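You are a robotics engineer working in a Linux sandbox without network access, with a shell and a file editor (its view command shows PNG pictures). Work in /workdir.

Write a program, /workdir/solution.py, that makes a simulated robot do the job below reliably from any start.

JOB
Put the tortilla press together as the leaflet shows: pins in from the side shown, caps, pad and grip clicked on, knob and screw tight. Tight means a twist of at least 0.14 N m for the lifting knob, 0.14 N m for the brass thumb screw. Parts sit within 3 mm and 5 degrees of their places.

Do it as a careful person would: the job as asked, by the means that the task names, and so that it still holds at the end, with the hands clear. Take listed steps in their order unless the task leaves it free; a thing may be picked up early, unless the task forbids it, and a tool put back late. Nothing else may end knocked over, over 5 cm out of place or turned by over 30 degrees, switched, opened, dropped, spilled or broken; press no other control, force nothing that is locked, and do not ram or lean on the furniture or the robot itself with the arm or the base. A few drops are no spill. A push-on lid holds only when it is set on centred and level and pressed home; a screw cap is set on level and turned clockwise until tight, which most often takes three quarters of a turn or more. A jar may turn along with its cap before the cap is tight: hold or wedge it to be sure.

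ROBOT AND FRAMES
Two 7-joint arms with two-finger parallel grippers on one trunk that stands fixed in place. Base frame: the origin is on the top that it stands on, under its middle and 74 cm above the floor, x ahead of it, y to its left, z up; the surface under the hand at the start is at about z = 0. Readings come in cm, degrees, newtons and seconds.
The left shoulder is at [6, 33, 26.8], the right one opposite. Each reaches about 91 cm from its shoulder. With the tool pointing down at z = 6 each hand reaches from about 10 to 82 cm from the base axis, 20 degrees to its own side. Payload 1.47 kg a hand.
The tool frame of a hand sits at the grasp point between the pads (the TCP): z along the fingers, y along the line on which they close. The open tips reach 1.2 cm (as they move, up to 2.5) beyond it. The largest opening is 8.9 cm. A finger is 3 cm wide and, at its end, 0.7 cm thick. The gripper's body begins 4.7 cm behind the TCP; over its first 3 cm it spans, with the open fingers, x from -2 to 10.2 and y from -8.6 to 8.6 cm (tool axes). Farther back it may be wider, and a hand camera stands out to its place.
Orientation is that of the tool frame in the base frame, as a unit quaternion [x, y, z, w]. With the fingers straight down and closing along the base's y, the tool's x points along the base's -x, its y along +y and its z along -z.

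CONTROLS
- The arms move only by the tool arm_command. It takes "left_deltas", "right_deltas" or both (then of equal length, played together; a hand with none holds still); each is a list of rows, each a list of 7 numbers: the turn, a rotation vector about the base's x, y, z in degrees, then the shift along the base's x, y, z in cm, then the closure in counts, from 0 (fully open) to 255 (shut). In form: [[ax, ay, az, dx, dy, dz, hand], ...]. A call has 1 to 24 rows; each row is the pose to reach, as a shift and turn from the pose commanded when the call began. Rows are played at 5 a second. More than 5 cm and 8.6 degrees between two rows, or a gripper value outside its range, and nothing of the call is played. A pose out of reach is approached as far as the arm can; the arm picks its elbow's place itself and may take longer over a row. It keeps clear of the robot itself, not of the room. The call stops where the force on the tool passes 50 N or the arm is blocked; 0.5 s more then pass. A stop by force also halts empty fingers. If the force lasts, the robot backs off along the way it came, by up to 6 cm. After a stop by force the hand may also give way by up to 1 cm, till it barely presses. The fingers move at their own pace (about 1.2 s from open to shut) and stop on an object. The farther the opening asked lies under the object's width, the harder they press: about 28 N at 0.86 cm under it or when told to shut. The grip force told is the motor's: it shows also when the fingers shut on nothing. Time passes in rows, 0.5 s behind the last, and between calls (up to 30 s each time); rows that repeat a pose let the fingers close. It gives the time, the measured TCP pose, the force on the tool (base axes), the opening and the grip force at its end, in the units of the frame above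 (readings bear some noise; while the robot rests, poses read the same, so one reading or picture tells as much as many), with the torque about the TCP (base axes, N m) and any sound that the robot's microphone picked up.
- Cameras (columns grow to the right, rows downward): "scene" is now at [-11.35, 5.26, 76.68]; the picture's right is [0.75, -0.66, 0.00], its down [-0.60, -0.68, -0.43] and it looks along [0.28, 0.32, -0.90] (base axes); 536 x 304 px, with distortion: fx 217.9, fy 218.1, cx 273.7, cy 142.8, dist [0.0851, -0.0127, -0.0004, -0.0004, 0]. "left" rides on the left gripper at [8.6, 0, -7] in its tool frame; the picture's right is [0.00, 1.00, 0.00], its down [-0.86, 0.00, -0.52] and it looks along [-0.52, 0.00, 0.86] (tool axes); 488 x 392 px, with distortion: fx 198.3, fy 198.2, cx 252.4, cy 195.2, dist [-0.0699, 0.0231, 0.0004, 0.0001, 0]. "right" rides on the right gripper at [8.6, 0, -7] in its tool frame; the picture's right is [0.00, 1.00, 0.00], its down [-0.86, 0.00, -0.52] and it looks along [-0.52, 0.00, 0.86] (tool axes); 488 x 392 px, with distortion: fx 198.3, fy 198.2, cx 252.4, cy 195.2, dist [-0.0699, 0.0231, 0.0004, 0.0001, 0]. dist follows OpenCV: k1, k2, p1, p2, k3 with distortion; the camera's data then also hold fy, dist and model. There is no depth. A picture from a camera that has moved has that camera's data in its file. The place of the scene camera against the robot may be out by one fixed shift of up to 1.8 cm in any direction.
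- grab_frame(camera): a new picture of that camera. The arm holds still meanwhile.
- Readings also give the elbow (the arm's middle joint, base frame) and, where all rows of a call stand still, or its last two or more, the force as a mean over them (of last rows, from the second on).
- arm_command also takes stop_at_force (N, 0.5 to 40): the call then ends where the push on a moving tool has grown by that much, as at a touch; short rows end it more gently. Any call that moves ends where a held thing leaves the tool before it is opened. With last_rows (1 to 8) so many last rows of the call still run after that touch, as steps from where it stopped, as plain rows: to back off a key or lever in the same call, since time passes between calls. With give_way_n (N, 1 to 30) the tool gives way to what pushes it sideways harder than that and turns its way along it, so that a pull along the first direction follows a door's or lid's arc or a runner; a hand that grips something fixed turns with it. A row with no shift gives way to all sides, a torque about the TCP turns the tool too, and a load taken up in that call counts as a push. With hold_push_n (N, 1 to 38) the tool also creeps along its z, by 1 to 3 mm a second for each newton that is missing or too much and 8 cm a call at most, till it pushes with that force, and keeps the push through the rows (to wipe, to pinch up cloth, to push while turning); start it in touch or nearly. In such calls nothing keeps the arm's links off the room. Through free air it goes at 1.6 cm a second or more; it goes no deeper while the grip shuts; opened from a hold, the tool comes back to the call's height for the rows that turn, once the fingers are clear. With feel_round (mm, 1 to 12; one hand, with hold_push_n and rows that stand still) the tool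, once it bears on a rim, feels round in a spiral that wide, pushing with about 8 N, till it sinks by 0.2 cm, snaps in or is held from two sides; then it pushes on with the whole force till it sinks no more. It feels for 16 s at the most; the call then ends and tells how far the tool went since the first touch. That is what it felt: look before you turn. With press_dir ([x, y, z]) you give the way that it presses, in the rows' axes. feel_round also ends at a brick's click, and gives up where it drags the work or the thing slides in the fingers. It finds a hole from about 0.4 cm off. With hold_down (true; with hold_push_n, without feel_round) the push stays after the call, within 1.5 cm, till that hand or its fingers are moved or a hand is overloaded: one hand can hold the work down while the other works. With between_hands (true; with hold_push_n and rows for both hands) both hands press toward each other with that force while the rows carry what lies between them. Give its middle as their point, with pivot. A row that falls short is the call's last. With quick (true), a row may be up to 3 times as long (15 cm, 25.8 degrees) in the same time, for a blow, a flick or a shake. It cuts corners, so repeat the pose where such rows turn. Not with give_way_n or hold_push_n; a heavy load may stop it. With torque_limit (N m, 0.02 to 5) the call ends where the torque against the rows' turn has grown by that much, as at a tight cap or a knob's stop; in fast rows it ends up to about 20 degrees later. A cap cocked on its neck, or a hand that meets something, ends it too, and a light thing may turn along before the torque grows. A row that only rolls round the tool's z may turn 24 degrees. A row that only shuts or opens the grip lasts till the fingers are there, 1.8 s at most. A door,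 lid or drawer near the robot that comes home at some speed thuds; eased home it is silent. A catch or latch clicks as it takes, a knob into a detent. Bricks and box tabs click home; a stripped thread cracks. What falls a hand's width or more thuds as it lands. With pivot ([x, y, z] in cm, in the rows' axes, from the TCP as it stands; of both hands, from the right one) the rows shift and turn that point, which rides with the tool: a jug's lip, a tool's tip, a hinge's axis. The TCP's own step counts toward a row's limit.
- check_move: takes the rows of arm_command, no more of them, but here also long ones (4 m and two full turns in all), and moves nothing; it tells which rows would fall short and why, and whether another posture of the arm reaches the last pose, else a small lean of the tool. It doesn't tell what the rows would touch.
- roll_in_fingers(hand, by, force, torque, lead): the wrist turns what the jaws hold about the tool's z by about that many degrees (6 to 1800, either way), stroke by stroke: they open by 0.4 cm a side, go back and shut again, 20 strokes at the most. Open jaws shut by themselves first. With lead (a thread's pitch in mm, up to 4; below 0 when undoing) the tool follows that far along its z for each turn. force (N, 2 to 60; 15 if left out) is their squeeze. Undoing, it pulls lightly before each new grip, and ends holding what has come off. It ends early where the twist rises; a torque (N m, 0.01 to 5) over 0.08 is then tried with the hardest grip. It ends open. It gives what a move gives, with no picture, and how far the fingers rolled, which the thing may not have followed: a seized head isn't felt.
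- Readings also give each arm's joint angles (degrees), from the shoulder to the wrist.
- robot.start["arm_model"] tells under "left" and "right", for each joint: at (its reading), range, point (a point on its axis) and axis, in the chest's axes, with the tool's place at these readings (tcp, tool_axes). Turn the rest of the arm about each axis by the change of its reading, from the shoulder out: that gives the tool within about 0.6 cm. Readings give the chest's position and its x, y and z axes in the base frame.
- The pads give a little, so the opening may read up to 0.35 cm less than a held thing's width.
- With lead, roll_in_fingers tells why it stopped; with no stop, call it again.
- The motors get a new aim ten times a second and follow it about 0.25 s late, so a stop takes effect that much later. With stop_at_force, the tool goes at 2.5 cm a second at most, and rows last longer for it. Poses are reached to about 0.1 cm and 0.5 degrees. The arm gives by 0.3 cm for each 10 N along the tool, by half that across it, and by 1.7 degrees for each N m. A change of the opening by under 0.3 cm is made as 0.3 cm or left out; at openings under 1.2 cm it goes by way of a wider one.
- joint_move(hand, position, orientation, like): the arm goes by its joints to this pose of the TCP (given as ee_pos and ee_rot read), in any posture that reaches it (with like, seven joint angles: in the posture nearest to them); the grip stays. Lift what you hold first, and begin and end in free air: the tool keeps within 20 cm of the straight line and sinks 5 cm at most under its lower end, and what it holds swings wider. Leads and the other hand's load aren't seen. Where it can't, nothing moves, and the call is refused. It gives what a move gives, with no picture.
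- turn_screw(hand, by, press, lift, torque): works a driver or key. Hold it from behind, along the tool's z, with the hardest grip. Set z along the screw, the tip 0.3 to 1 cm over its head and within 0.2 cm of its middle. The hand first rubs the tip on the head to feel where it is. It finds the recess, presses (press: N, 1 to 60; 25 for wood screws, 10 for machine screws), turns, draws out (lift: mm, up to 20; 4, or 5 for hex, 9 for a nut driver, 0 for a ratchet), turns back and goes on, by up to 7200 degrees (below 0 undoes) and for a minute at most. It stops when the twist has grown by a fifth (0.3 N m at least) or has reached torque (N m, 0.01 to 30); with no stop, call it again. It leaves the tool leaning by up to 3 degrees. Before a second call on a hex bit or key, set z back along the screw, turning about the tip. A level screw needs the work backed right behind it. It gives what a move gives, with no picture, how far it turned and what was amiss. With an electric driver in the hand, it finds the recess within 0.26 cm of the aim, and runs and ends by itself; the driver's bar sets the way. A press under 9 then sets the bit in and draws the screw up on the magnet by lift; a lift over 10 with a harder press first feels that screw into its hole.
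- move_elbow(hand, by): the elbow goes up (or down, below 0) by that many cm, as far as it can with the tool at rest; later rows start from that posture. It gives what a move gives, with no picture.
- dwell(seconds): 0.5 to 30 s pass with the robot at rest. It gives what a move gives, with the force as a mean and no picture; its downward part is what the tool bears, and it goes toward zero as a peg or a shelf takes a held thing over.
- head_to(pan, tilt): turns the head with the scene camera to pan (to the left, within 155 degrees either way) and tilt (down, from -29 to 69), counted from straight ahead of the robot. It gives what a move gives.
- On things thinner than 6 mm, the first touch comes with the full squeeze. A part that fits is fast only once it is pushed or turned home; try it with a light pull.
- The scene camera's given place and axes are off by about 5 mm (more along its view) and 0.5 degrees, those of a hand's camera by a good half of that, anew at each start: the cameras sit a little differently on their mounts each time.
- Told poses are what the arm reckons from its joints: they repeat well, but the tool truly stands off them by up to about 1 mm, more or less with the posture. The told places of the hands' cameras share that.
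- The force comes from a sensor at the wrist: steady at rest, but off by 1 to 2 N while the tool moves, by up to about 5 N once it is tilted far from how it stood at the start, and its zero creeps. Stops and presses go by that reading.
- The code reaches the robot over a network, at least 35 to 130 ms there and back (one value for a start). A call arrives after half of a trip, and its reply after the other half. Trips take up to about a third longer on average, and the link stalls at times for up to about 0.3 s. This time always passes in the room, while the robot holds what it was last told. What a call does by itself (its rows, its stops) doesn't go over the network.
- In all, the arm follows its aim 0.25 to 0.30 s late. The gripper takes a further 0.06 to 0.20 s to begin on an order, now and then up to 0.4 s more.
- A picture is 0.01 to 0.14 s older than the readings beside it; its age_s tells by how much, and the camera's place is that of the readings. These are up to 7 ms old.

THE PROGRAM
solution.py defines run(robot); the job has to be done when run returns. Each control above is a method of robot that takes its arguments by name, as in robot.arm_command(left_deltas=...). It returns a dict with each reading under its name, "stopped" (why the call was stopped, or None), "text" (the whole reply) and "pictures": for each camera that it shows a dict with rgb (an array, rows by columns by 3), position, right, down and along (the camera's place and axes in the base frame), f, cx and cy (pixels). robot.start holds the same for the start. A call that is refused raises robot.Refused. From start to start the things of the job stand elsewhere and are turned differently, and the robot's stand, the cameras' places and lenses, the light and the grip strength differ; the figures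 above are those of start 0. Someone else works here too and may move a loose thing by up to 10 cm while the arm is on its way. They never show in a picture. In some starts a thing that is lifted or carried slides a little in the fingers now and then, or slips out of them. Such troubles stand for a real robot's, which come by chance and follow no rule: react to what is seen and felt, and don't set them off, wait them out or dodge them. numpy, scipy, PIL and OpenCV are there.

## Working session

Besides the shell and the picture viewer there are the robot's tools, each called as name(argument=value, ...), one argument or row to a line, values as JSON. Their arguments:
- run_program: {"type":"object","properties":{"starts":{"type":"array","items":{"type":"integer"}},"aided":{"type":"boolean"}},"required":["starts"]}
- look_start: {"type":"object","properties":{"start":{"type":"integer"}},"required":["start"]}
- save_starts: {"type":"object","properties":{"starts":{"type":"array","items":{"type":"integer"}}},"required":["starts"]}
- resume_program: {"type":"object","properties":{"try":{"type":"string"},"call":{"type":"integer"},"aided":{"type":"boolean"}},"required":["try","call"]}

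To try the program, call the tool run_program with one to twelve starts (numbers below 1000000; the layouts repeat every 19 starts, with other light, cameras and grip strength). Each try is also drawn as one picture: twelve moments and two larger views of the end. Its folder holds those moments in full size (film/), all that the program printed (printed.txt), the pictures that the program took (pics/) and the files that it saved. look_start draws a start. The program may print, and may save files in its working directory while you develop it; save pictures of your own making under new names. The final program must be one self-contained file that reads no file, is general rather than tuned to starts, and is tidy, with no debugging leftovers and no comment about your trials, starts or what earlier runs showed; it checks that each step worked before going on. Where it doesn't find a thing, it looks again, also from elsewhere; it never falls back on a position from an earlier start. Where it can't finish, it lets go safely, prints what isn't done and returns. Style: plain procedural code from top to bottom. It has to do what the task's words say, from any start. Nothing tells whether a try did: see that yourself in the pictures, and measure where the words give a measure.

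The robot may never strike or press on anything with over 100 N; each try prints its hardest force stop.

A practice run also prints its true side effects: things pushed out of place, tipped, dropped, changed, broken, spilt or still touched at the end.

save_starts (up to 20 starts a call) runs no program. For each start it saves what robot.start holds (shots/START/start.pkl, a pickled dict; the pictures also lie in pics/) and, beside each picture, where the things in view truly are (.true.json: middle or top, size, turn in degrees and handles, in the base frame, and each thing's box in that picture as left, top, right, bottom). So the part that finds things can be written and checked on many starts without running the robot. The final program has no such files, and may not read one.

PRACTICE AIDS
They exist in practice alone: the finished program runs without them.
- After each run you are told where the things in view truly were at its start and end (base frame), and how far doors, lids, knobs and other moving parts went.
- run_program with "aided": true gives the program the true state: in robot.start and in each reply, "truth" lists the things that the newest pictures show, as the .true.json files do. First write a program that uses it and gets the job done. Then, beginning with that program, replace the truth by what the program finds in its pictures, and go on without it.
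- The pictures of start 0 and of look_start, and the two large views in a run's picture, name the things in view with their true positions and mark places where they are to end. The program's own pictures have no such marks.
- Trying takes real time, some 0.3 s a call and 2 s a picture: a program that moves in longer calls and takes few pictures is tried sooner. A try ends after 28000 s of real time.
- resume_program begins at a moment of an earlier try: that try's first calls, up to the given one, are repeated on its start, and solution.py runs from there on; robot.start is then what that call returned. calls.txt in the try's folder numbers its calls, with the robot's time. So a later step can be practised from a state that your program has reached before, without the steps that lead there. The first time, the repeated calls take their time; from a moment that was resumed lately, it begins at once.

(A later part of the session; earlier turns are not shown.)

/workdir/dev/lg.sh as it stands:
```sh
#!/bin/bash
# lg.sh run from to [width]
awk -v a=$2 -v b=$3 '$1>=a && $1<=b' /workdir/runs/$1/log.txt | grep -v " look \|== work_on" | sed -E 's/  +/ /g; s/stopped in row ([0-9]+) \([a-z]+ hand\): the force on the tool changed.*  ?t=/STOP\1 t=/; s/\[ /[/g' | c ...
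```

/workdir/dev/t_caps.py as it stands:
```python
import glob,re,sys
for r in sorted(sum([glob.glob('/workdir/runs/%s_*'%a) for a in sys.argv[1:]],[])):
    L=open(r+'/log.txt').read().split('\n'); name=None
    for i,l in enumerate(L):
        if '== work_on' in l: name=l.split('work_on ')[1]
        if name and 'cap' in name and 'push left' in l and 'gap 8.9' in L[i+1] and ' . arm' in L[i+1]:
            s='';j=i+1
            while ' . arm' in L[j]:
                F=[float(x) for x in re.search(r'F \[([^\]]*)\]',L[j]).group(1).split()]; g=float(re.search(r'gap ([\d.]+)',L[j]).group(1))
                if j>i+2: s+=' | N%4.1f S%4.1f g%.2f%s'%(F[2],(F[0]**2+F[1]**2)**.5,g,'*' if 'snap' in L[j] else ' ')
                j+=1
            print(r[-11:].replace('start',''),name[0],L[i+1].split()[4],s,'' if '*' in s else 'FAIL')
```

run_program(
  starts=[99,102,106,107,108,109,110,111,112,113,114,115],
  aided=true,
)

```text
start 99: the program ran to its end; ended at 1141 s after 492 calls; force stops 0; side effects: none; picture: runs/054_start99/film.png
truly, at the start (base frame, cm): press base middle [37.0, 27.6, 2.4], turned 74.0 degrees; press liner middle [45.0, 50.4, 1.2], turned 90.0 degrees; top plate middle [23.3, 52.1, 1.6], turned 134.0 degrees; press lever middle [31.7, 11.8, 3.3], turned -92.0 degrees; hinge pin middle [21.2, 2.9, 2.1], turned 178.0 degrees; hinge pin middle [26.2, 2.7, 2.1], turned 178.0 degrees; pin cap middle [21.0, -4.2, 1.6], turned 178.0 degrees; pin cap middle [26.0, -4.4, 1.6], turned 178.0 degrees; lever pad middle [36.4, -4.2, 1.5], turned -50.0 degrees; lifting knob middle [12.1, 0.8, 1.5], turned -12.0 degrees; brass thumb screw middle [51.4, -8.2, 1.3], turned -174.0 degrees; lever grip middle [38.4, 4.9, 1.9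], turned -92.0 degrees; sausage slice middle [42.0, -12.7, 1.5], turned -82.0 degrees; parts board middle [32.7, 4.3, 2.6], turned -92.0 degrees; sausage slice middle [35.5, -12.7, 1.5], turned -90.0 degrees; rubber pad middle [25.1, 48.8, 0.1], turned -87.0 degrees
truly, at the end (base frame, cm): press base middle [38.5, 27.5, 2.4], turned 80.0 degrees; press liner middle [38.8, 29.1, 3.4], turned 80.0 degrees; top plate middle [37.1, 27.7, 4.0], turned 81.0 degrees; press lever middle [39.0, 27.5, 4.9], turned 80.0 degrees; hinge pin middle [47.9, 25.5, 3.5], turned -10.0 degrees; hinge pin middle [29.0, 28.7, 3.5], turned -10.0 degrees; pin cap middle [48.7, 29.7, 3.5], turned -10.0 degrees; lever pad middle [38.5, 27.5, 5.4], turned -99.0 degrees; lifting knob middle [39.9, 22.2, 5.2], turned 20.0 degrees; brass thumb screw middle [41.5, 32.1, 4.8], turned -173.0 degrees; lever grip middle [31.8, 28.7, 6.8], turned 80.0 degrees; skewer leaflet middle [63.4, -37.0, 13.3], turned -90.0 degrees; skewer stand middle [37.5, -37.0, 1.5], turned -90.0 degrees; cheese cube middle [42.0, -18.7, 1.7], turned -82.0 degrees; steel pick middle [22.3, -37.0, 5.8], turned -90.0 degrees; steel pick middle [22.3, -33.0, 5.8], turned -90.0 degrees
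[139 251] back cap: the back cap is not where it was
[492 1141] The press is put together.
[492 1141] cpu 99

start 102: the program ran to its end; ended at 1067 s after 452 calls; force stops 0; side effects: none; picture: runs/054_start102/film.png
truly, at the start (base frame, cm): press base middle [35.7, 35.3, 2.4], turned 87.0 degrees; press liner middle [30.6, 64.1, 1.3], turned -176.0 degrees; top plate middle [11.0, 57.2, 1.6], turned -92.0 degrees; press lever middle [32.7, 21.5, 3.3], turned -90.0 degrees; hinge pin middle [22.6, 12.2, 2.1], turned -180.0 degrees; hinge pin middle [27.6, 12.2, 2.1], turned -180.0 degrees; pin cap middle [22.6, 5.1, 1.6], turned 180.0 degrees; pin cap middle [27.6, 5.1, 1.6], turned 180.0 degrees; lever pad middle [54.0, 7.8, 0.7], turned 16.0 degrees; lifting knob middle [7.6, 12.0, 1.5], turned 177.0 degrees; brass thumb screw middle [17.0, 22.4, 1.3], turned -125.0 degrees; lever grip middle [39.7, 14.8, 1.9], turned -90.0 degrees; sausage slice middle [35.5, -2.7, 1.5], turned -90.0 degrees; sausage slice middle [42.0, -2.7, 1.5], turned -82.0 degrees; parts board middle [34.0, 14.0, 2.6], turned -90.0 degrees; sausage slice middle [29.0, -2.7, 1.5], turned -98.0 degrees
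truly, at the end (base frame, cm): press base middle [37.1, 38.1, 2.4], turned 82.0 degrees; press liner middle [37.4, 39.6, 3.4], turned 82.0 degrees; top plate middle [35.6, 38.2, 4.0], turned 82.0 degrees; press lever middle [37.6, 38.1, 4.9], turned 82.0 degrees; hinge pin middle [46.6, 36.4, 3.5], turned -8.0 degrees; hinge pin middle [27.5, 39.0, 3.5], turned 172.0 degrees; pin cap middle [47.2, 40.6, 3.6], turned -8.0 degrees; lever pad middle [37.1, 38.0, 5.4], turned 56.0 degrees; lifting knob middle [38.6, 32.8, 5.2], turned 111.0 degrees; brass thumb screw middle [40.0, 42.7, 4.8], turned -27.0 degrees; lever grip middle [30.3, 39.0, 6.8], turned 82.0 degrees; skewer leaflet middle [63.4, -27.0, 13.3], turned -90.0 degrees; skewer stand middle [37.5, -27.0, 1.5], turned -90.0 degrees; narrow tasting plate middle [39.0, -46.2, 0.4], turned -90.0 degrees; steel pick middle [22.3, -31.0, 5.8], turned -90.0 degrees; steel pick middle [22.3, -23.0, 5.8], turned -90.0 degrees
[452 1067] The press is put together.
[452 1067] cpu 87

start 106: the program ran to its end; ended at 1202 s after 521 calls; force stops 0; side effects: none; picture: runs/054_start106/film.png
truly, at the start (base frame, cm): press base middle [25.5, 18.3, 2.4], turned -102.0 degrees; press liner middle [41.3, 41.6, 1.2], turned -66.0 degrees; top plate middle [20.8, 39.9, 1.6], turned 2.0 degrees; press lever middle [35.0, 2.5, 3.3], turned -85.0 degrees; hinge pin middle [25.7, -7.8, 2.1], turned -175.0 degrees; hinge pin middle [30.7, -7.3, 2.1], turned -175.0 degrees; pin cap middle [26.5, -14.8, 1.6], turned -175.0 degrees; pin cap middle [31.4, -14.3, 1.6], turned -175.0 degrees; lever pad middle [50.1, -3.9, 1.5], turned -179.0 degrees; lifting knob middle [20.2, -24.9, 1.5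], turned 137.0 degrees; brass thumb screw middle [43.1, -17.4, 1.2], turned 11.0 degrees; lever grip middle [42.6, -3.5, 1.9], turned -85.0 degrees; sausage slice middle [42.0, -22.7, 1.5], turned -82.0 degrees; sausage slice middle [35.5, -22.7, 1.5], turned -90.0 degrees; cheese cube middle [42.0, -28.7, 1.7], turned -82.0 degrees; cheese cube middle [35.5, -28.7, 1.7], turned -90.0 degrees
truly, at the end (base frame, cm): press base middle [29.5, 18.5, 2.4], turned -108.0 degrees; press liner middle [28.8, 17.0, 3.4], turned -108.0 degrees; top plate middle [30.8, 18.0, 4.0], turned -109.0 degrees; press lever middle [29.0, 18.6, 4.9], turned -108.0 degrees; hinge pin middle [20.4, 21.8, 3.5], turned 162.0 degrees; hinge pin middle [38.7, 15.9, 3.5], turned 163.0 degrees; pin cap middle [19.1, 17.8, 3.6], turned 169.0 degrees; pin cap middle [37.3, 11.9, 3.6], turned 163.0 degrees; lever pad middle [29.4, 18.5, 5.4], turned 81.0 degrees; lifting knob middle [28.9, 23.9, 5.2], turned 62.0 degrees; brass thumb screw middle [25.7, 14.5, 4.8], turned -147.0 degrees; lever grip middle [36.0, 16.3, 6.8], turned -108.0 degrees; skewer leaflet middle [63.4, -47.0, 13.3], turned -90.0 degrees; cheese cube middle [42.0, -28.7, 1.7], turned -82.0 degrees; cheese cube middle [35.5, -28.7, 1.7], turned -90.0 degrees; sausage slice middle [42.0, -22.7, 1.5], turned -82.0 degrees
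[32 81] liner: the base is not where it was
[521 1202] The press is put together.
[521 1202] cpu 122

start 107: the program ran to its end; ended at 1097 s after 448 calls; force stops 0; side effects: none; picture: runs/054_start107/film.png
truly, at the start (base frame, cm): press base middle [17.2, 59.1, 2.4], turned 169.0 degrees; press liner middle [40.9, 76.2, 1.2], turned -84.0 degrees; top plate middle [18.7, 86.7, 1.6], turned 110.0 degrees; press lever middle [32.7, 41.5, 3.3], turned -90.0 degrees; hinge pin middle [22.6, 32.2, 2.1], turned -180.0 degrees; hinge pin middle [27.6, 32.2, 2.1], turned -180.0 degrees; pin cap middle [22.6, 25.1, 1.6], turned 180.0 degrees; pin cap middle [27.6, 25.1, 1.6], turned 180.0 degrees; lever pad middle [11.9, 42.6, 0.7], turned -22.0 degrees; lifting knob middle [39.5, 53.5, 1.5], turned 118.0 degrees; brass thumb screw middle [21.9, 18.7, 1.3], turned 163.0 degrees; lever grip middle [39.7, 34.8, 1.9], turned -90.0 degrees; cheese cube middle [42.0, 11.3, 1.7], turned -82.0 degrees; cheese cube middle [35.5, 11.3, 1.7], turned -90.0 degrees; sausage slice middle [42.0, 17.3, 1.5], turned -82.0 degrees; skewer leaflet middle [63.4, -7.0, 13.3], turned -90.0 degrees
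truly, at the end (base frame, cm): press base middle [28.0, 61.3, 2.4], turned 136.0 degrees; press liner middle [26.8, 62.2, 3.4], turned 136.0 degrees; top plate middle [27.0, 60.2, 4.0], turned 137.0 degrees; press lever middle [28.3, 61.6, 4.9], turned 136.0 degrees; hinge pin middle [35.0, 68.0, 3.5], turned -134.0 degrees; hinge pin middle [21.7, 54.0, 3.5], turned -134.0 degrees; pin cap middle [31.9, 70.9, 3.6], turned -134.0 degrees; pin cap middle [18.6, 57.0, 3.5], turned 46.0 degrees; lever pad middle [28.0, 61.3, 5.4], turned -31.0 degrees; lifting knob middle [33.2, 59.5, 5.2], turned 151.0 degrees; brass thumb screw middle [25.9, 66.3, 4.8], turned 0.0 degrees; lever grip middle [23.3, 56.4, 6.8], turned 136.0 degrees; rubber pad middle [23.7, 81.3, 0.1], turned -87.0 degrees; narrow tasting plate middle [39.0, -26.2, 0.4], turned -90.0 degrees; skewer leaflet middle [63.4, -7.0, 13.3], turned -90.0 degrees; ranch pot middle [21.5, -24.0, 2.0], turned -90.0 degrees
[24 68] liner: the base is not where it was
[47 109] liner: the base has been moved
[448 1096] The press is put together.
[448 1096] cpu 101

start 108: the program ran to its end; ended at 1097 s after 466 calls; force stops 0; side effects: none; picture: runs/054_start108/film.png
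truly, at the start (base frame, cm): press base middle [32.2, 28.7, 2.4], turned -79.0 degrees; press liner middle [41.6, 52.1, 1.2], turned -107.0 degrees; top plate middle [15.6, 51.5, 1.6], turned 91.0 degrees; press lever middle [33.5, 12.3, 3.3], turned -91.0 degrees; hinge pin middle [23.2, 3.0, 2.1], turned 179.0 degrees; hinge pin middle [28.2, 3.0, 2.1], turned 179.0 degrees; pin cap middle [23.2, -4.0, 1.6], turned 179.0 degrees; pin cap middle [28.2, -4.1, 1.6], turned 179.0 degrees; lever pad middle [6.4, -10.7, 0.7], turned -144.0 degrees; lifting knob middle [13.2, 0.0, 1.5], turned -79.0 degrees; brass thumb screw middle [50.5, 7.2, 1.3], turned -146.0 degrees; lever grip middle [40.4, 5.5, 1.9], turned -91.0 degrees; parts board middle [34.6, 4.8, 2.6], turned -91.0 degrees; sausage slice middle [42.0, -12.7, 1.5], turned -82.0 degrees; rubber pad middle [22.1, 48.6, 0.1], turned -99.0 degrees; press leaflet middle [63.4, 27.5, 13.3], turned -90.0 degrees
truly, at the end (base frame, cm): press base middle [35.6, 29.5, 2.4], turned -87.0 degrees; press liner middle [35.7, 28.0, 3.4], turned -87.0 degrees; top plate middle [36.9, 29.6, 4.0], turned -88.0 degrees; press lever middle [35.1, 29.5, 4.9], turned -87.0 degrees; hinge pin middle [25.9, 29.4, 3.5], turned -177.0 degrees; pin cap middle [26.1, 25.2, 3.6], turned -4.0 degrees; lever pad middle [35.5, 29.5, 5.4], turned -65.0 degrees; lifting knob middle [33.0, 34.4, 5.2], turned -16.0 degrees; brass thumb screw middle [33.5, 24.4, 4.8], turned -20.0 degrees; lever grip middle [42.4, 29.9, 6.8], turned -87.0 degrees; skewer leaflet middle [63.4, -37.0, 13.3], turned -90.0 degrees; skewer stand middle [37.5, -37.0, 1.5], turned -90.0 degrees; cheese cube middle [42.0, -18.7, 1.7], turned -82.0 degrees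; steel pick middle [22.3, -37.0, 5.8], turned -90.0 degrees; steel pick middle [22.3, -33.0, 5.8], turned -90.0 degrees; steel pick middle [22.3, -41.0, 5.8], turned -90.0 degrees
[466 1096] The press is put together.
[466 1096] cpu 98

start 109: the program ran to its end; ended at 1010 s after 426 calls; force stops 0; side effects: none; picture: runs/054_start109/film.png
truly, at the start (base frame, cm): press base middle [20.2, 59.0, 2.4], turned -74.0 degrees; press liner middle [42.7, 83.2, 1.2], turned -99.0 degrees; top plate middle [15.3, 83.5, 1.6], turned 125.0 degrees; press lever middle [33.7, 41.9, 3.3], turned -86.0 degrees; hinge pin middle [24.2, 31.9, 2.1], turned -176.0 degrees; hinge pin middle [29.2, 32.2, 2.1], turned -176.0 degrees; pin cap middle [24.8, 24.9, 1.6], turned -176.0 degrees; pin cap middle [29.8, 25.2, 1.6], turned -176.0 degrees; lever pad middle [9.1, 18.3, 0.7], turned -137.0 degrees; lifting knob middle [40.4, 66.7, 1.5], turned 74.0 degrees; brass thumb screw middle [16.7, 29.5, 1.3], turned 176.0 degrees; lever grip middle [41.1, 35.7, 1.9], turned -86.0 degrees; cheese cube middle [42.0, 11.3, 1.7], turned -82.0 degrees; sausage slice middle [42.0, 17.3, 1.5], turned -82.0 degrees; cheese cube middle [35.5, 11.3, 1.7], turned -90.0 degrees; sausage slice middle [35.5, 17.3, 1.5], turned -90.0 degrees
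truly, at the end (base frame, cm): press base middle [20.2, 59.0, 2.4], turned -74.0 degrees; press liner middle [20.7, 57.6, 3.4], turned -74.0 degrees; top plate middle [21.5, 59.4, 4.0], turned -75.0 degrees; press lever middle [19.8, 59.0, 4.9], turned -74.0 degrees; hinge pin middle [10.8, 56.8, 3.5], turned -164.0 degrees; pin cap middle [11.9, 52.7, 3.6], turned -164.0 degrees; lever pad middle [20.1, 59.0, 5.4], turned 3.0 degrees; lifting knob middle [16.7, 63.2, 5.2], turned 175.0 degrees; brass thumb screw middle [19.3, 53.6, 4.8], turned -99.0 degrees; lever grip middle [26.8, 61.0, 6.8], turned -74.0 degrees; rubber pad middle [19.8, 78.9, 0.1], turned -104.0 degrees; narrow tasting plate middle [39.0, -26.2, 0.4], turned -90.0 degrees; skewer leaflet middle [63.4, -7.0, 13.3], turned -90.0 degrees; ranch pot middle [21.5, -24.0, 2.0], turned -90.0 degrees
[426 1010] The press is put together.
[426 1010] cpu 78

start 110: the program ran to its end; ended at 1066 s after 463 calls; force stops 0; side effects: none; picture: runs/054_start110/film.png
truly, at the start (base frame, cm): press base middle [29.9, 38.1, 2.4], turned -90.0 degrees; press liner middle [42.5, 63.9, 1.2], turned 92.0 degrees; top plate middle [12.9, 56.8, 1.6], turned -88.0 degrees; press lever middle [26.7, 21.3, 3.3], turned -90.0 degrees; hinge pin middle [16.6, 11.9, 2.1], turned 180.0 degrees; hinge pin middle [21.6, 11.9, 2.1], turned 180.0 degrees; pin cap middle [16.6, 4.9, 1.6], turned 180.0 degrees; pin cap middle [21.6, 4.9, 1.6], turned 180.0 degrees; lever pad middle [47.6, 19.4, 0.7], turned 162.0 degrees; lifting knob middle [48.8, 12.7, 1.5], turned -91.0 degrees; brass thumb screw middle [50.6, 1.1, 1.3], turned -56.0 degrees; lever grip middle [33.7, 14.6, 1.9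], turned -90.0 degrees; sausage slice middle [35.5, -2.7, 1.5], turned -90.0 degrees; sausage slice middle [42.0, -2.7, 1.5], turned -82.0 degrees; sausage slice middle [29.0, -2.7, 1.5], turned -98.0 degrees; cheese cube middle [35.5, -8.7, 1.7], turned -90.0 degrees
truly, at the end (base frame, cm): press base middle [33.8, 38.2, 2.4], turned -90.0 degrees; press liner middle [33.9, 36.9, 3.4], turned -91.0 degrees; top plate middle [35.3, 38.3, 4.0], turned -90.0 degrees; press lever middle [33.4, 38.3, 4.9], turned -90.0 degrees; hinge pin middle [24.2, 38.7, 3.5], turned 180.0 degrees; pin cap middle [24.2, 34.4, 3.6], turned 180.0 degrees; lever pad middle [33.8, 38.3, 5.4], turned 172.0 degrees; lifting knob middle [31.7, 43.3, 5.2], turned -19.0 degrees; brass thumb screw middle [31.6, 33.3, 4.8], turned -61.0 degrees; lever grip middle [40.7, 38.3, 6.8], turned -90.0 degrees; skewer leaflet middle [63.4, -27.0, 13.3], turned -90.0 degrees; skewer stand middle [37.5, -27.0, 1.5], turned -90.0 degrees; narrow tasting plate middle [39.0, -46.2, 0.4], turned -90.0 degrees; steel pick middle [22.3, -23.0, 5.8], turned -90.0 degrees; rubber pad middle [20.8, 58.4, 0.1], turned -73.0 degrees; pick rest middle [22.5, -27.0, 1.3], turned -90.0 degrees
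[168 296] pad: the pad is not where it was
[463 1066] The press is put together.
[463 1066] cpu 96

start 111: the program ran to its end; ended at 1059 s after 442 calls; force stops 0; side effects: none; picture: runs/054_start111/film.png
truly, at the start (base frame, cm): press base middle [30.6, 27.9, 2.4], turned -79.0 degrees; press liner middle [31.3, 50.7, 1.3], turned 178.0 degrees; top plate middle [9.0, 49.6, 1.6], turned -101.0 degrees; press lever middle [32.3, 12.4, 3.3], turned -89.0 degrees; hinge pin middle [22.3, 2.9, 2.1], turned -179.0 degrees; hinge pin middle [27.3, 3.0, 2.1], turned -179.0 degrees; pin cap middle [22.5, -4.2, 1.6], turned -179.0 degrees; pin cap middle [27.5, -4.1, 1.6], turned -179.0 degrees; lever pad middle [38.5, -2.3, 1.5], turned 97.0 degrees; lifting knob middle [11.4, 16.2, 1.5], turned 60.0 degrees; brass thumb screw middle [43.5, -4.8, 2.1], turned -160.0 degrees; lever grip middle [39.4, 5.9, 1.9], turned -89.0 degrees; parts board middle [33.7, 4.9, 2.6], turned -89.0 degrees; sausage slice middle [35.5, -12.7, 1.5], turned -90.0 degrees; sausage slice middle [42.0, -12.7, 1.5], turned -82.0 degrees; sausage slice middle [29.0, -12.7, 1.5], turned -98.0 degrees
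truly, at the end (base frame, cm): press base middle [33.2, 26.9, 2.4], turned -95.0 degrees; press liner middle [33.0, 25.5, 3.4], turned -95.0 degrees; top plate middle [34.6, 26.9, 4.0], turned -96.0 degrees; press lever middle [32.8, 26.9, 4.9], turned -95.0 degrees; hinge pin middle [23.7, 28.2, 3.5], turned 176.0 degrees; pin cap middle [23.3, 23.9, 3.6], turned 176.0 degrees; pin cap middle [42.4, 22.3, 3.6], turned -173.0 degrees; lever pad middle [33.1, 27.0, 5.4], turned 106.0 degrees; lifting knob middle [31.4, 32.2, 5.2], turned 155.0 degrees; brass thumb screw middle [30.4, 22.2, 4.8], turned 143.0 degrees; lever grip middle [40.0, 26.3, 6.8], turned -95.0 degrees; skewer leaflet middle [63.4, -37.0, 13.3], turned -90.0 degrees; skewer stand middle [37.5, -37.0, 1.5], turned -90.0 degrees; cheese cube middle [42.0, -18.7, 1.7], turned -82.0 degrees; steel pick middle [22.3, -33.0, 5.8], turned -90.0 degrees; steel pick middle [22.3, -37.0, 5.8], turned -90.0 degrees
[442 1059] The press is put together.
[442 1059] cpu 110

start 112: the program ran to its end; ended at 1138 s after 504 calls; force stops 0; side effects: none; picture: runs/054_start112/film.png
truly, at the start (base frame, cm): press base middle [24.0, 48.0, 2.4], turned -104.0 degrees; press liner middle [42.7, 70.6, 1.2], turned -97.0 degrees; top plate middle [21.3, 73.4, 1.6], turned 12.0 degrees; press lever middle [34.7, 32.0, 3.3], turned -94.0 degrees; hinge pin middle [24.0, 23.3, 2.1], turned 176.0 degrees; hinge pin middle [28.9, 23.0, 2.1], turned 176.0 degrees; pin cap middle [23.6, 16.3, 1.6], turned 176.0 degrees; pin cap middle [28.6, 15.9, 1.6], turned 176.0 degrees; lever pad middle [14.8, 29.5, 0.7], turned -68.0 degrees; lifting knob middle [7.2, 17.1, 1.5], turned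 71.0 degrees; brass thumb screw middle [50.5, 20.7, 0.9], turned 67.0 degrees; lever grip middle [41.2, 24.9, 1.9], turned -94.0 degrees; cheese cube middle [42.0, 1.3, 1.7], turned -82.0 degrees; cheese cube middle [35.5, 1.3, 1.7], turned -90.0 degrees; sausage slice middle [42.0, 7.3, 1.5], turned -82.0 degrees; sausage slice middle [35.5, 7.3, 1.5], turned -90.0 degrees
truly, at the end (base frame, cm): press base middle [30.3, 51.6, 2.4], turned -102.0 degrees; press liner middle [30.0, 50.1, 3.4], turned -102.0 degrees; top plate middle [31.7, 51.5, 4.0], turned -102.0 degrees; press lever middle [29.9, 51.7, 4.9], turned -102.0 degrees; hinge pin middle [21.0, 54.0, 3.5], turned 169.0 degrees; pin cap middle [20.1, 49.8, 3.5], turned 168.0 degrees; lever pad middle [30.2, 51.8, 5.4], turned -8.0 degrees; lifting knob middle [29.1, 57.1, 5.2], turned -96.0 degrees; brass thumb screw middle [27.0, 47.3, 4.8], turned 25.0 degrees; lever grip middle [37.0, 50.1, 6.8], turned -102.0 degrees; narrow tasting plate middle [39.0, -36.2, 0.4], turned -90.0 degrees; skewer leaflet middle [63.4, -17.0, 13.3], turned -90.0 degrees; rubber pad middle [22.3, 68.4, 0.1], turned -93.0 degrees; skewer stand middle [37.5, -17.0, 1.5], turned -90.0 degrees; steel pick middle [22.3, -21.0, 5.8], turned -90.0 degrees; ranch pot middle [21.5, -34.0, 2.0], turned -90.0 degrees
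[122 209] back pin: the back pin does not go home
[504 1138] The press is put together.
[504 1138] cpu 98

start 113: the program ran to its end; ended at 1189 s after 511 calls; force stops 0; side effects: none; picture: runs/054_start113/film.png
truly, at the start (base frame, cm): press base middle [33.9, 28.8, 2.4], turned -78.0 degrees; press liner middle [40.9, 53.5, 1.2], turned -90.0 degrees; top plate middle [20.0, 51.2, 1.6], turned -88.0 degrees; press lever middle [35.0, 11.0, 3.3], turned -88.0 degrees; hinge pin middle [25.2, 1.2, 2.1], turned -178.0 degrees; hinge pin middle [30.2, 1.4, 2.1], turned -178.0 degrees; pin cap middle [25.6, -5.8, 1.6], turned -178.0 degrees; pin cap middle [30.6, -5.6, 1.6], turned -178.0 degrees; lever pad middle [4.5, 6.5, 0.7], turned 77.0 degrees; lifting knob middle [44.7, -3.9, 2.3], turned 128.0 degrees; brass thumb screw middle [17.8, 9.9, 1.3], turned -14.0 degrees; lever grip middle [42.2, 4.6, 1.9], turned -88.0 degrees; sausage slice middle [42.0, -12.7, 1.5], turned -82.0 degrees; sausage slice middle [35.5, -12.7, 1.5], turned -90.0 degrees; cheese cube middle [42.0, -18.7, 1.7], turned -82.0 degrees; press leaflet middle [63.4, 27.5, 13.3], turned -90.0 degrees
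truly, at the end (base frame, cm): press base middle [35.4, 29.5, 2.4], turned -78.0 degrees; press liner middle [35.8, 28.0, 3.4], turned -78.0 degrees; top plate middle [36.7, 29.7, 4.0], turned -78.0 degrees; press lever middle [35.0, 29.3, 4.9], turned -78.0 degrees; hinge pin middle [25.9, 27.8, 3.5], turned -167.0 degrees; pin cap middle [26.8, 23.6, 3.5], turned -168.0 degrees; pin cap middle [45.5, 27.8, 3.6], turned -167.0 degrees; lever pad middle [35.3, 29.4, 5.4], turned -34.0 degrees; lifting knob middle [32.1, 33.9, 5.2], turned 118.0 degrees; brass thumb screw middle [34.1, 24.1, 4.8], turned 25.0 degrees; lever grip middle [42.1, 30.8, 6.8], turned -78.0 degrees; skewer leaflet middle [63.4, -37.0, 13.3], turned -90.0 degrees; skewer stand middle [37.5, -37.0, 1.5], turned -90.0 degrees; cheese cube middle [42.0, -18.7, 1.7], turned -82.0 degrees; steel pick middle [22.3, -33.0, 5.8], turned -90.0 degrees; steel pick middle [22.3, -37.0, 5.8], turned -90.0 degrees
[156 275] back cap: the back cap has not clicked
[511 1188] The press is put together.
[511 1188] cpu 97

start 114: the program ran to its end; ended at 1064 s after 438 calls; force stops 0; side effects: none; picture: runs/054_start114/film.png
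truly, at the start (base frame, cm): press base middle [36.5, 37.1, 2.4], turned -92.0 degrees; press liner middle [38.5, 62.0, 1.2], turned -91.0 degrees; top plate middle [8.0, 56.4, 1.6], turned -99.0 degrees; press lever middle [25.1, 22.0, 3.3], turned -96.0 degrees; hinge pin middle [14.0, 13.7, 2.1], turned 174.0 degrees; hinge pin middle [19.0, 13.2, 2.1], turned 174.0 degrees; pin cap middle [13.4, 6.6, 1.6], turned 174.0 degrees; pin cap middle [18.4, 6.1, 1.6], turned 174.0 degrees; lever pad middle [51.8, 4.6, 0.7], turned -106.0 degrees; lifting knob middle [46.7, 9.8, 1.5], turned -9.0 degrees; brass thumb screw middle [23.5, 9.2, 2.1], turned 122.0 degrees; lever grip middle [31.4, 14.6, 1.9], turned -96.0 degrees; sausage slice middle [42.0, -2.7, 1.5], turned -82.0 degrees; sausage slice middle [35.5, -2.7, 1.5], turned -90.0 degrees; cheese cube middle [42.0, -8.7, 1.7], turned -82.0 degrees; long tasting plate middle [35.5, -5.5, 0.4], turned -90.0 degrees
truly, at the end (base frame, cm): press base middle [36.5, 37.1, 2.4], turned -92.0 degrees; press liner middle [36.6, 35.7, 3.4], turned -92.0 degrees; top plate middle [37.9, 37.1, 4.0], turned -92.0 degrees; press lever middle [36.1, 37.2, 4.9], turned -91.0 degrees; hinge pin middle [26.9, 37.8, 3.5], turned 178.0 degrees; pin cap middle [26.7, 33.6, 3.6], turned 178.0 degrees; pin cap middle [45.9, 32.9, 3.6], turned 179.0 degrees; lever pad middle [36.4, 37.1, 5.4], turned -67.0 degrees; lifting knob middle [34.4, 42.2, 5.2], turned 154.0 degrees; brass thumb screw middle [34.0, 32.2, 4.8], turned -178.0 degrees; lever grip middle [43.4, 37.0, 6.8], turned -91.0 degrees; skewer leaflet middle [63.4, -27.0, 13.3], turned -90.0 degrees; skewer stand middle [37.5, -27.0, 1.5], turned -90.0 degrees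; narrow tasting plate middle [39.0, -46.2, 0.4], turned -90.0 degrees; steel pick middle [22.3, -27.0, 5.8], turned -90.0 degrees; steel pick middle [22.3, -23.0, 5.8], turned -90.0 degrees
[438 1064] The press is put together.
[438 1064] cpu 98

start 115: the program ran to its end; ended at 1199 s after 553 calls; force stops 0; side effects: none; picture: runs/054_start115/film.png
truly, at the start (base frame, cm): press base middle [30.2, 26.7, 2.4], turned -85.0 degrees; press liner middle [40.4, 49.4, 1.2], turned -92.0 degrees; press lever middle [28.8, 10.9, 3.3], turned -93.0 degrees; hinge pin middle [18.1, 2.2, 2.1], turned 177.0 degrees; hinge pin middle [23.1, 1.9, 2.1], turned 177.0 degrees; pin cap middle [17.7, -4.9, 1.6], turned 177.0 degrees; pin cap middle [22.7, -5.2, 1.6], turned 177.0 degrees; lever pad middle [47.5, 19.0, 0.7], turned -90.0 degrees; lifting knob middle [48.2, -0.8, 1.5], turned 64.0 degrees; brass thumb screw middle [28.3, -4.5, 2.1], turned 139.0 degrees; lever grip middle [35.3, 3.8, 1.9], turned -93.0 degrees; sausage slice middle [42.0, -12.7, 1.5], turned -82.0 degrees; sausage slice middle [35.5, -12.7, 1.5], turned -90.0 degrees; cheese cube middle [42.0, -18.7, 1.7], turned -82.0 degrees; parts board middle [29.6, 3.3, 2.6], turned -93.0 degrees; long tasting plate middle [35.5, -15.5, 0.4], turned -90.0 degrees
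truly, at the end (base frame, cm): press base middle [33.7, 26.5, 2.4], turned -93.0 degrees; press liner middle [33.7, 25.1, 3.4], turned -93.0 degrees; top plate middle [35.1, 26.5, 4.0], turned -93.0 degrees; press lever middle [33.3, 26.6, 4.9], turned -93.0 degrees; hinge pin middle [24.1, 27.4, 3.5], turned 177.0 degrees; hinge pin middle [43.3, 26.5, 3.6], turned 178.0 degrees; pin cap middle [23.9, 23.1, 3.5], turned 177.0 degrees; pin cap middle [43.1, 22.3, 3.6], turned -173.0 degrees; lever pad middle [33.6, 26.6, 5.4], turned -158.0 degrees; lifting knob middle [31.7, 31.7, 5.2], turned 131.0 degrees; brass thumb screw middle [31.2, 21.7, 4.8], turned -122.0 degrees; lever grip middle [40.6, 26.3, 6.8], turned -93.0 degrees; skewer leaflet middle [63.4, -37.0, 13.3], turned -90.0 degrees; skewer stand middle [37.5, -37.0, 1.5], turned -90.0 degrees; cheese cube middle [42.0, -18.7, 1.7], turned -82.0 degrees; steel pick middle [22.3, -33.0, 5.8], turned -90.0 degrees
[51 105] liner: the liner is not where it was
[378 896] front pin: the front pin does not go in
[381 899] front pin: the front pin or its seat has shifted
[384 902] front pin: the front pin or its seat has shifted
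[553 1199] The press is put together.
[553 1199] cpu 122
```

```bash
cd /workdir; python3 dev/t_end.py 054; python3 dev/t_caps.py 054 | cut -c1-175; dev/lg.sh 054_start113 138 160 150
```

```text
54_102  line  0.03 -0.09 z3.4 +0 plat -0.11 -0.00 z4.0 +0 pad -0.10 -0.01 z5.4 knob -0.04 -0.02 z5.2 scre -0.04 -0.03 z4.8 leve  0.07 -0.10 z4.9 +0 grip -0.06  0.06 z6.8 [-0.36, -0.44]
54_106  line  0.14 -0.20 z3.4 +0 plat  0.07 -0.11 z4.0 -1 pad  0.03 -0.10 z5.4 knob  0.05 -0.04 z5.2 scre -0.02 -0.18 z4.8 leve  0.06 -0.11 z4.9 +0 grip  0.08  0.06 z6.8 [-0.33, -0.37]
54_107  line -0.01  0.19 z3.4 +0 plat -0.04 -0.01 z4.0 +1 pad  0.00  0.00 z5.4 knob  0.01 -0.12 z5.2 scre -0.02  0.06 z4.8 leve -0.01 -0.02 z4.9 +0 grip -0.02 -0.01 z6.8 [-0.38, -0.54]
54_108  line  0.00  0.02 z3.4 +0 plat -0.03 -0.20 z4.0 -1 pad -0.01 -0.10 z5.4 knob -0.03 -0.14 z5.2 scre -0.02 -0.16 z4.8 leve -0.03 -0.10 z4.9 +0 grip -0.04  0.01 z6.8 [-0.41, -0.4]
54_109  line -0.02  0.09 z3.4 +0 plat -0.03 -0.14 z4.0 -1 pad -0.03 -0.10 z5.4 knob -0.00 -0.01 z5.2 scre -0.06 -0.15 z4.8 leve -0.11  0.02 z4.9 +0 grip -0.10  0.10 z6.8 [-0.48, -0.38]
54_110  line -0.20  0.10 z3.4 -1 plat -0.10  0.00 z4.0 +0 pad -0.10  0.00 z5.4 knob -0.10  0.10 z5.2 scre -0.10  0.00 z4.8 leve -0.10  0.00 z4.9 +0 grip -0.10  0.10 z6.8 [-0.5, -0.4]
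54_111  line -0.09 -0.08 z3.4 +0 plat -0.12 -0.11 z4.0 -1 pad -0.09 -0.11 z5.4 knob -0.12 -0.06 z5.2 scre -0.07 -0.18 z4.8 leve  0.03  0.00 z4.9 +0 grip  0.01  0.03 z6.8 [-0.47, -0.54]
54_112  line  0.03  0.02 z3.4 +0 plat -0.19 -0.11 z4.0 +0 pad -0.17 -0.14 z5.4 knob -0.13 -0.12 z5.2 scre -0.11 -0.13 z4.8 leve -0.01 -0.01 z4.9 +0 grip  0.07  0.07 z6.8 [-0.41, -0.49]
54_113  line  0.05  0.08 z3.4 +0 plat  0.07 -0.19 z4.0 +0 pad  0.08 -0.12 z5.4 knob  0.01 -0.11 z5.2 scre  0.01 -0.19 z4.8 leve  0.11 -0.03 z4.9 +0 grip  0.12  0.02 z6.8 [-0.31, -0.43]
54_114  line -0.10  0.15 z3.4 +0 plat -0.05 -0.10 z4.0 +0 pad  0.00 -0.10 z5.4 knob -0.02 -0.08 z5.2 scre -0.02 -0.13 z4.8 leve -0.09 -0.00 z4.9 +1 grip -0.14  0.10 z6.8 [-0.36, -0.34]
54_115  line -0.10  0.07 z3.4 +0 plat -0.07 -0.10 z4.0 +0 pad -0.09 -0.11 z5.4 knob -0.09 -0.07 z5.2 scre -0.08 -0.05 z4.8 leve -0.08 -0.00 z4.9 +0 grip -0.16  0.10 z6.8 [-0.4, -0.5]
054_99  line  0.13 -0.02 z3.4 +0 plat -0.05 -0.09 z4.0 +1 pad  0.00  0.00 z5.4 knob  0.02 -0.10 z5.2 scre  0.05  0.04 z4.8 leve  0.09 -0.09 z4.9 +0 grip  0.02  0.01 z6.8 [-0.34, -0.47]
54_102 b l  | N30.3 S11.3 g8.96  | N28.1 S 7.2 g8.12  | N24.0 S 4.4 g8.00* | N21.0 S 4.1 g8.00  | N18.2 S 4.3 g7.96  | N17.4 S 8.9 g7.72  | N10.8 S 7.8 g7.72  | N 2.0 S 7.2 g7
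54_102 f l  | N27.6 S13.0 g9.04  | N32.1 S 8.2 g8.16  | N25.7 S 3.2 g8.04  | N21.9 S 1.4 g7.96* | N19.6 S 3.3 g7.68  | N15.0 S 4.7 g7.68  | N12.9 S 5.4 g7.68  | N 1.1 S10.8 g7
54_106 b r  | N27.4 S 6.9 g9.00  | N29.0 S 7.5 g8.64  | N26.3 S 9.8 g8.08  | N22.7 S 6.4 g8.04* | N20.7 S 7.5 g7.72  | N17.2 S 5.1 g7.68  | N13.7 S 2.2 g7.68  | N 3.0 S 6.0 g7
54_107 b l  | N28.5 S14.3 g8.99  | N27.7 S 9.4 g8.03* | N24.7 S 8.0 g8.03  | N22.0 S 6.8 g8.03  | N20.0 S 3.4 g7.65  | N17.0 S 2.7 g7.65  | N14.2 S 2.4 g7.65  | N 1.1 S 5.6 g7
54_107 f l  | N29.4 S 8.4 g8.99  | N30.0 S 4.9 g8.13  | N24.7 S 2.0 g8.00* | N22.8 S 2.8 g7.92  | N17.9 S 4.9 g7.87  | N16.1 S 5.5 g7.87  | N11.9 S 6.9 g7.87  | N 2.1 S 9.7 g7
54_108 b l  | N27.7 S12.4 g9.04  | N29.1 S 7.0 g7.88* | N24.6 S 4.8 g7.72  | N21.6 S 2.2 g7.68  | N19.3 S 1.4 g7.68  | N15.0 S 0.5 g7.68  | N12.5 S 0.6 g7.68  | N 2.2 S 5.9 g7
54_109 b l  | N28.7 S 3.8 g9.00  | N31.0 S 5.0 g8.44* | N25.5 S 6.0 g8.00  | N22.9 S 7.4 g7.84  | N20.1 S 6.0 g7.80  | N13.8 S 5.7 g7.60  | N13.7 S 5.7 g7.60  | N 2.4 S 9.4 g7
54_109 f l  | N28.8 S 2.3 g9.00  | N28.3 S 4.8 g8.72* | N26.4 S10.6 g8.40  | N22.8 S13.0 g7.96  | N19.1 S11.4 g7.96  | N13.6 S 9.1 g7.64  | N13.9 S 8.9 g7.64  | N 1.4 S 9.6 g7
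54_110 b l  | N28.8 S12.2 g9.04  | N27.9 S 7.1 g8.03* | N25.6 S 5.5 g7.95  | N22.7 S 5.3 g7.76  | N17.4 S 3.7 g7.76  | N15.0 S 3.6 g7.76  | N14.7 S 3.2 g7.76  | N 2.4 S 6.8 g7
54_110 f l  | N27.5 S 5.1 g8.99  | N32.5 S 2.3 g8.40* | N26.7 S10.7 g7.92  | N23.2 S10.6 g7.92  | N20.0 S10.8 g7.87  | N16.6 S10.9 g7.84  | N15.6 S 6.0 g7.68  | N 3.0 S11.8 g7
54_111 b l  | N27.3 S12.2 g9.00  | N27.9 S 6.9 g8.08* | N25.2 S 5.7 g8.08  | N21.3 S 5.5 g8.04  | N19.1 S 4.7 g7.80  | N16.3 S 3.4 g7.80  | N14.0 S 1.3 g7.68  | N 1.7 S 5.2 g7
54_111 f r  | N27.5 S 6.6 g8.96  | N27.2 S 4.8 g8.88  | N26.9 S 7.5 g8.52* | N22.7 S 9.3 g7.96  | N19.5 S 7.8 g7.96  | N16.7 S 6.7 g7.80  | N13.2 S 3.1 g7.64  | N 0.6 S 7.7 g7
54_112 b l  | N27.8 S 9.8 g8.99  | N30.0 S 7.8 g8.48* | N25.5 S 7.0 g8.06  | N22.2 S 5.7 g8.03  | N19.3 S 6.1 g7.87  | N17.5 S 6.6 g7.71  | N12.7 S 4.5 g7.71  | N 2.7 S 5.2 g7
54_112 f l  | N28.4 S 7.7 g8.99  | N28.0 S 3.9 g8.80  | N28.6 S 7.3 g8.58* | N21.1 S 8.7 g8.00  | N18.1 S 6.7 g8.00  | N16.8 S 7.1 g7.71  | N13.7 S 5.1 g7.71  | N 3.2 S 3.7 g7
54_113 b l  | N27.4 S12.2 g9.03  | N28.9 S 7.0 g7.80  | N24.1 S 2.6 g7.63  | N22.4 S 1.8 g7.63  | N19.2 S 3.2 g7.63  | N16.7 S 3.9 g7.63  | N13.0 S 5.0 g7.63  | N 4.2 S 6.3 g7
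54_113 b l  | N29.4 S14.1 g9.03  | N31.2 S 7.9 g8.19* | N26.6 S 5.7 g8.12  | N25.4 S 4.6 g7.88  | N21.0 S 2.5 g7.88  | N18.7 S 1.4 g7.88  | N13.9 S 1.5 g7.88  | N 2.5 S 6.6 g7
54_113 f r  | N28.5 S 7.7 g8.99  | N28.9 S 6.7 g8.86  | N26.6 S10.3 g8.33  | N22.4 S 6.1 g8.01* | N20.1 S 5.8 g7.66  | N16.8 S 3.4 g7.63  | N13.4 S 2.7 g7.63  | N 1.9 S10.6 g7
54_114 b l  | N27.6 S11.8 g9.00  | N25.4 S 7.6 g8.96  | N25.4 S 7.6 g8.96  | N23.7 S 6.0 g8.04* | N18.8 S 4.1 g7.97  | N17.4 S 2.9 g7.76  | N12.8 S 1.9 g7.76  | N 1.8 S 5.4 g7
54_114 f l  | N27.3 S 7.7 g9.04  | N28.1 S 4.4 g8.88  | N25.4 S 1.1 g8.68  | N26.8 S 7.4 g7.99* | N20.2 S 7.1 g7.99  | N14.7 S 9.1 g7.84  | N14.3 S 8.9 g7.80  | N 4.2 S 9.6 g7
54_115 b r  | N27.8 S10.5 g9.01  | N28.3 S 9.8 g8.72* | N25.9 S12.1 g8.15  | N22.7 S 9.9 g8.15  | N20.1 S 8.1 g8.07  | N17.3 S 9.4 g7.68  | N13.1 S 6.9 g7.68  | N 2.0 S 4.5 g7
54_115 f r  | N28.3 S 7.8 g9.01  | N29.1 S 7.8 g8.61  | N26.9 S12.1 g8.04* | N23.2 S 9.3 g8.04  | N18.2 S 6.2 g8.00  | N17.0 S 8.0 g7.68  | N13.0 S 4.3 g7.68  | N 2.2 S 5.1 g7
054_99 b l  | N30.1 S13.6 g8.99  | N31.3 S 7.9 g8.48  | N25.4 S 8.1 g8.00* | N22.7 S 5.1 g8.00  | N19.9 S 4.6 g8.00  | N16.3 S 9.7 g7.84  | N16.8 S 7.2 g7.81  | N 1.8 S 7.9 g7
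054_99 f l  | N27.6 S12.3 g8.99  | N27.2 S 6.9 g8.88  | N26.4 S 7.3 g8.61  | N21.3 S 5.8 g7.92* | N18.9 S 6.2 g7.71  | N15.8 S 3.8 g7.71  | N13.0 S 2.7 g7.71  | N 0.1 S 5.2 g7
 140 244.8 travelled left [45.08 30.15 10.37] x-167.3 z[-0.01 0.05 -1. ] q[13. -2. -8. 142. -5. 41. -159.]
 142 246.7 refit base True share 0.80 col 0.88 [35.43 29.4 0. ] x-77.2 z[0. 0. 1.] ERR [0.03 -0.1 0.24] yaw 0.8
 142 246.7 refit back cap True share 0.95 col 0.91 [45.43 28.6 3.54] x103.1 z[0.22 -0.98 0. ] ERR [0.02 0.03 0.05] tilt 90/90
 142 246.7 out_of_seat back cap -0.04
 142 246.7 refit back pin True share 0.96 col 0.68 [45.78 27.41 3.6 ] x-77.5 z[-0.23 0.97 0. ] ERR [0.15 -0.16 0.11] tilt 90/90
 142 246.7 out_of_seat back pin 0.05
 144 251.0 push left 0.07 lim 6 at [45.06 30.22 5.37]
 145 251.0 . arm_c l [45.12, 30.31, 5.18] F [-1.5 0.8 7.5] gap 8.93 t=253.1
 146 253.1 . arm_c l [45.21, 30.48, 5.03] F [-5.2 4.7 17.4] gap 8.96 t=255.1
 147 255.1 . arm_c l [45.19, 30.7, 4.87] F [-9.9 7.2 27.4] gap 9.03 t=257.2
 148 257.2 . arm_c l [45.24, 30.6, 5.53] F [-7. -0.8 28.9] gap 7.8 t=259.2
 149 259.2 . arm_c l [45.24, 30.56, 5.58] F [-1.9 -1.8 24.1] gap 7.63 t=261.3
 150 261.3 . arm_c l [45.21, 30.57, 5.59] F [-0.7 -1.7 22.4] gap 7.63 t=263.4
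 151 263.4 . arm_c l [45.19, 30.57, 5.61] F [1.9 -2.6 19.2] gap 7.63 t=265.4
 152 265.4 . arm_c l [45.18, 30.58, 5.63] F [3.1 -2.3 16.7] gap 7.63 t=267.5
 153 267.5 . arm_c l [45.19, 30.59, 5.64] F [3.6 -3.5 13. ] gap 7.63 t=269.5
 154 269.5 . arm_c l [45.17, 30.59, 5.71] F [5.7 -2.7 4.2] gap 7.59 t=271.6
 156 274.8 PRINT back cap: the back cap has not clicked
 157 278.2 travelled left [43.81 36.27 10.25] x-77.2 z[0.01 -0. -1. ] q[5. -6. -10. 146. -1. 39. -81.]
 159 279.8 refit base True share 0.85 col 0.74 [35.38 29.42 0. ] x-77.3 z[0. 0. 1.] ERR [-0.02 -0.08 0.24] yaw 0.7
 159 279.8 refit back pin True share 0.95 col 0.60 [45.63 27.48 3.59] x-77.1 z[-0.21 0.98 0. ] ERR [0.07 -0.17 0.11] tilt 90/90
 159 279.8 out_of_seat back pin 0.12
```

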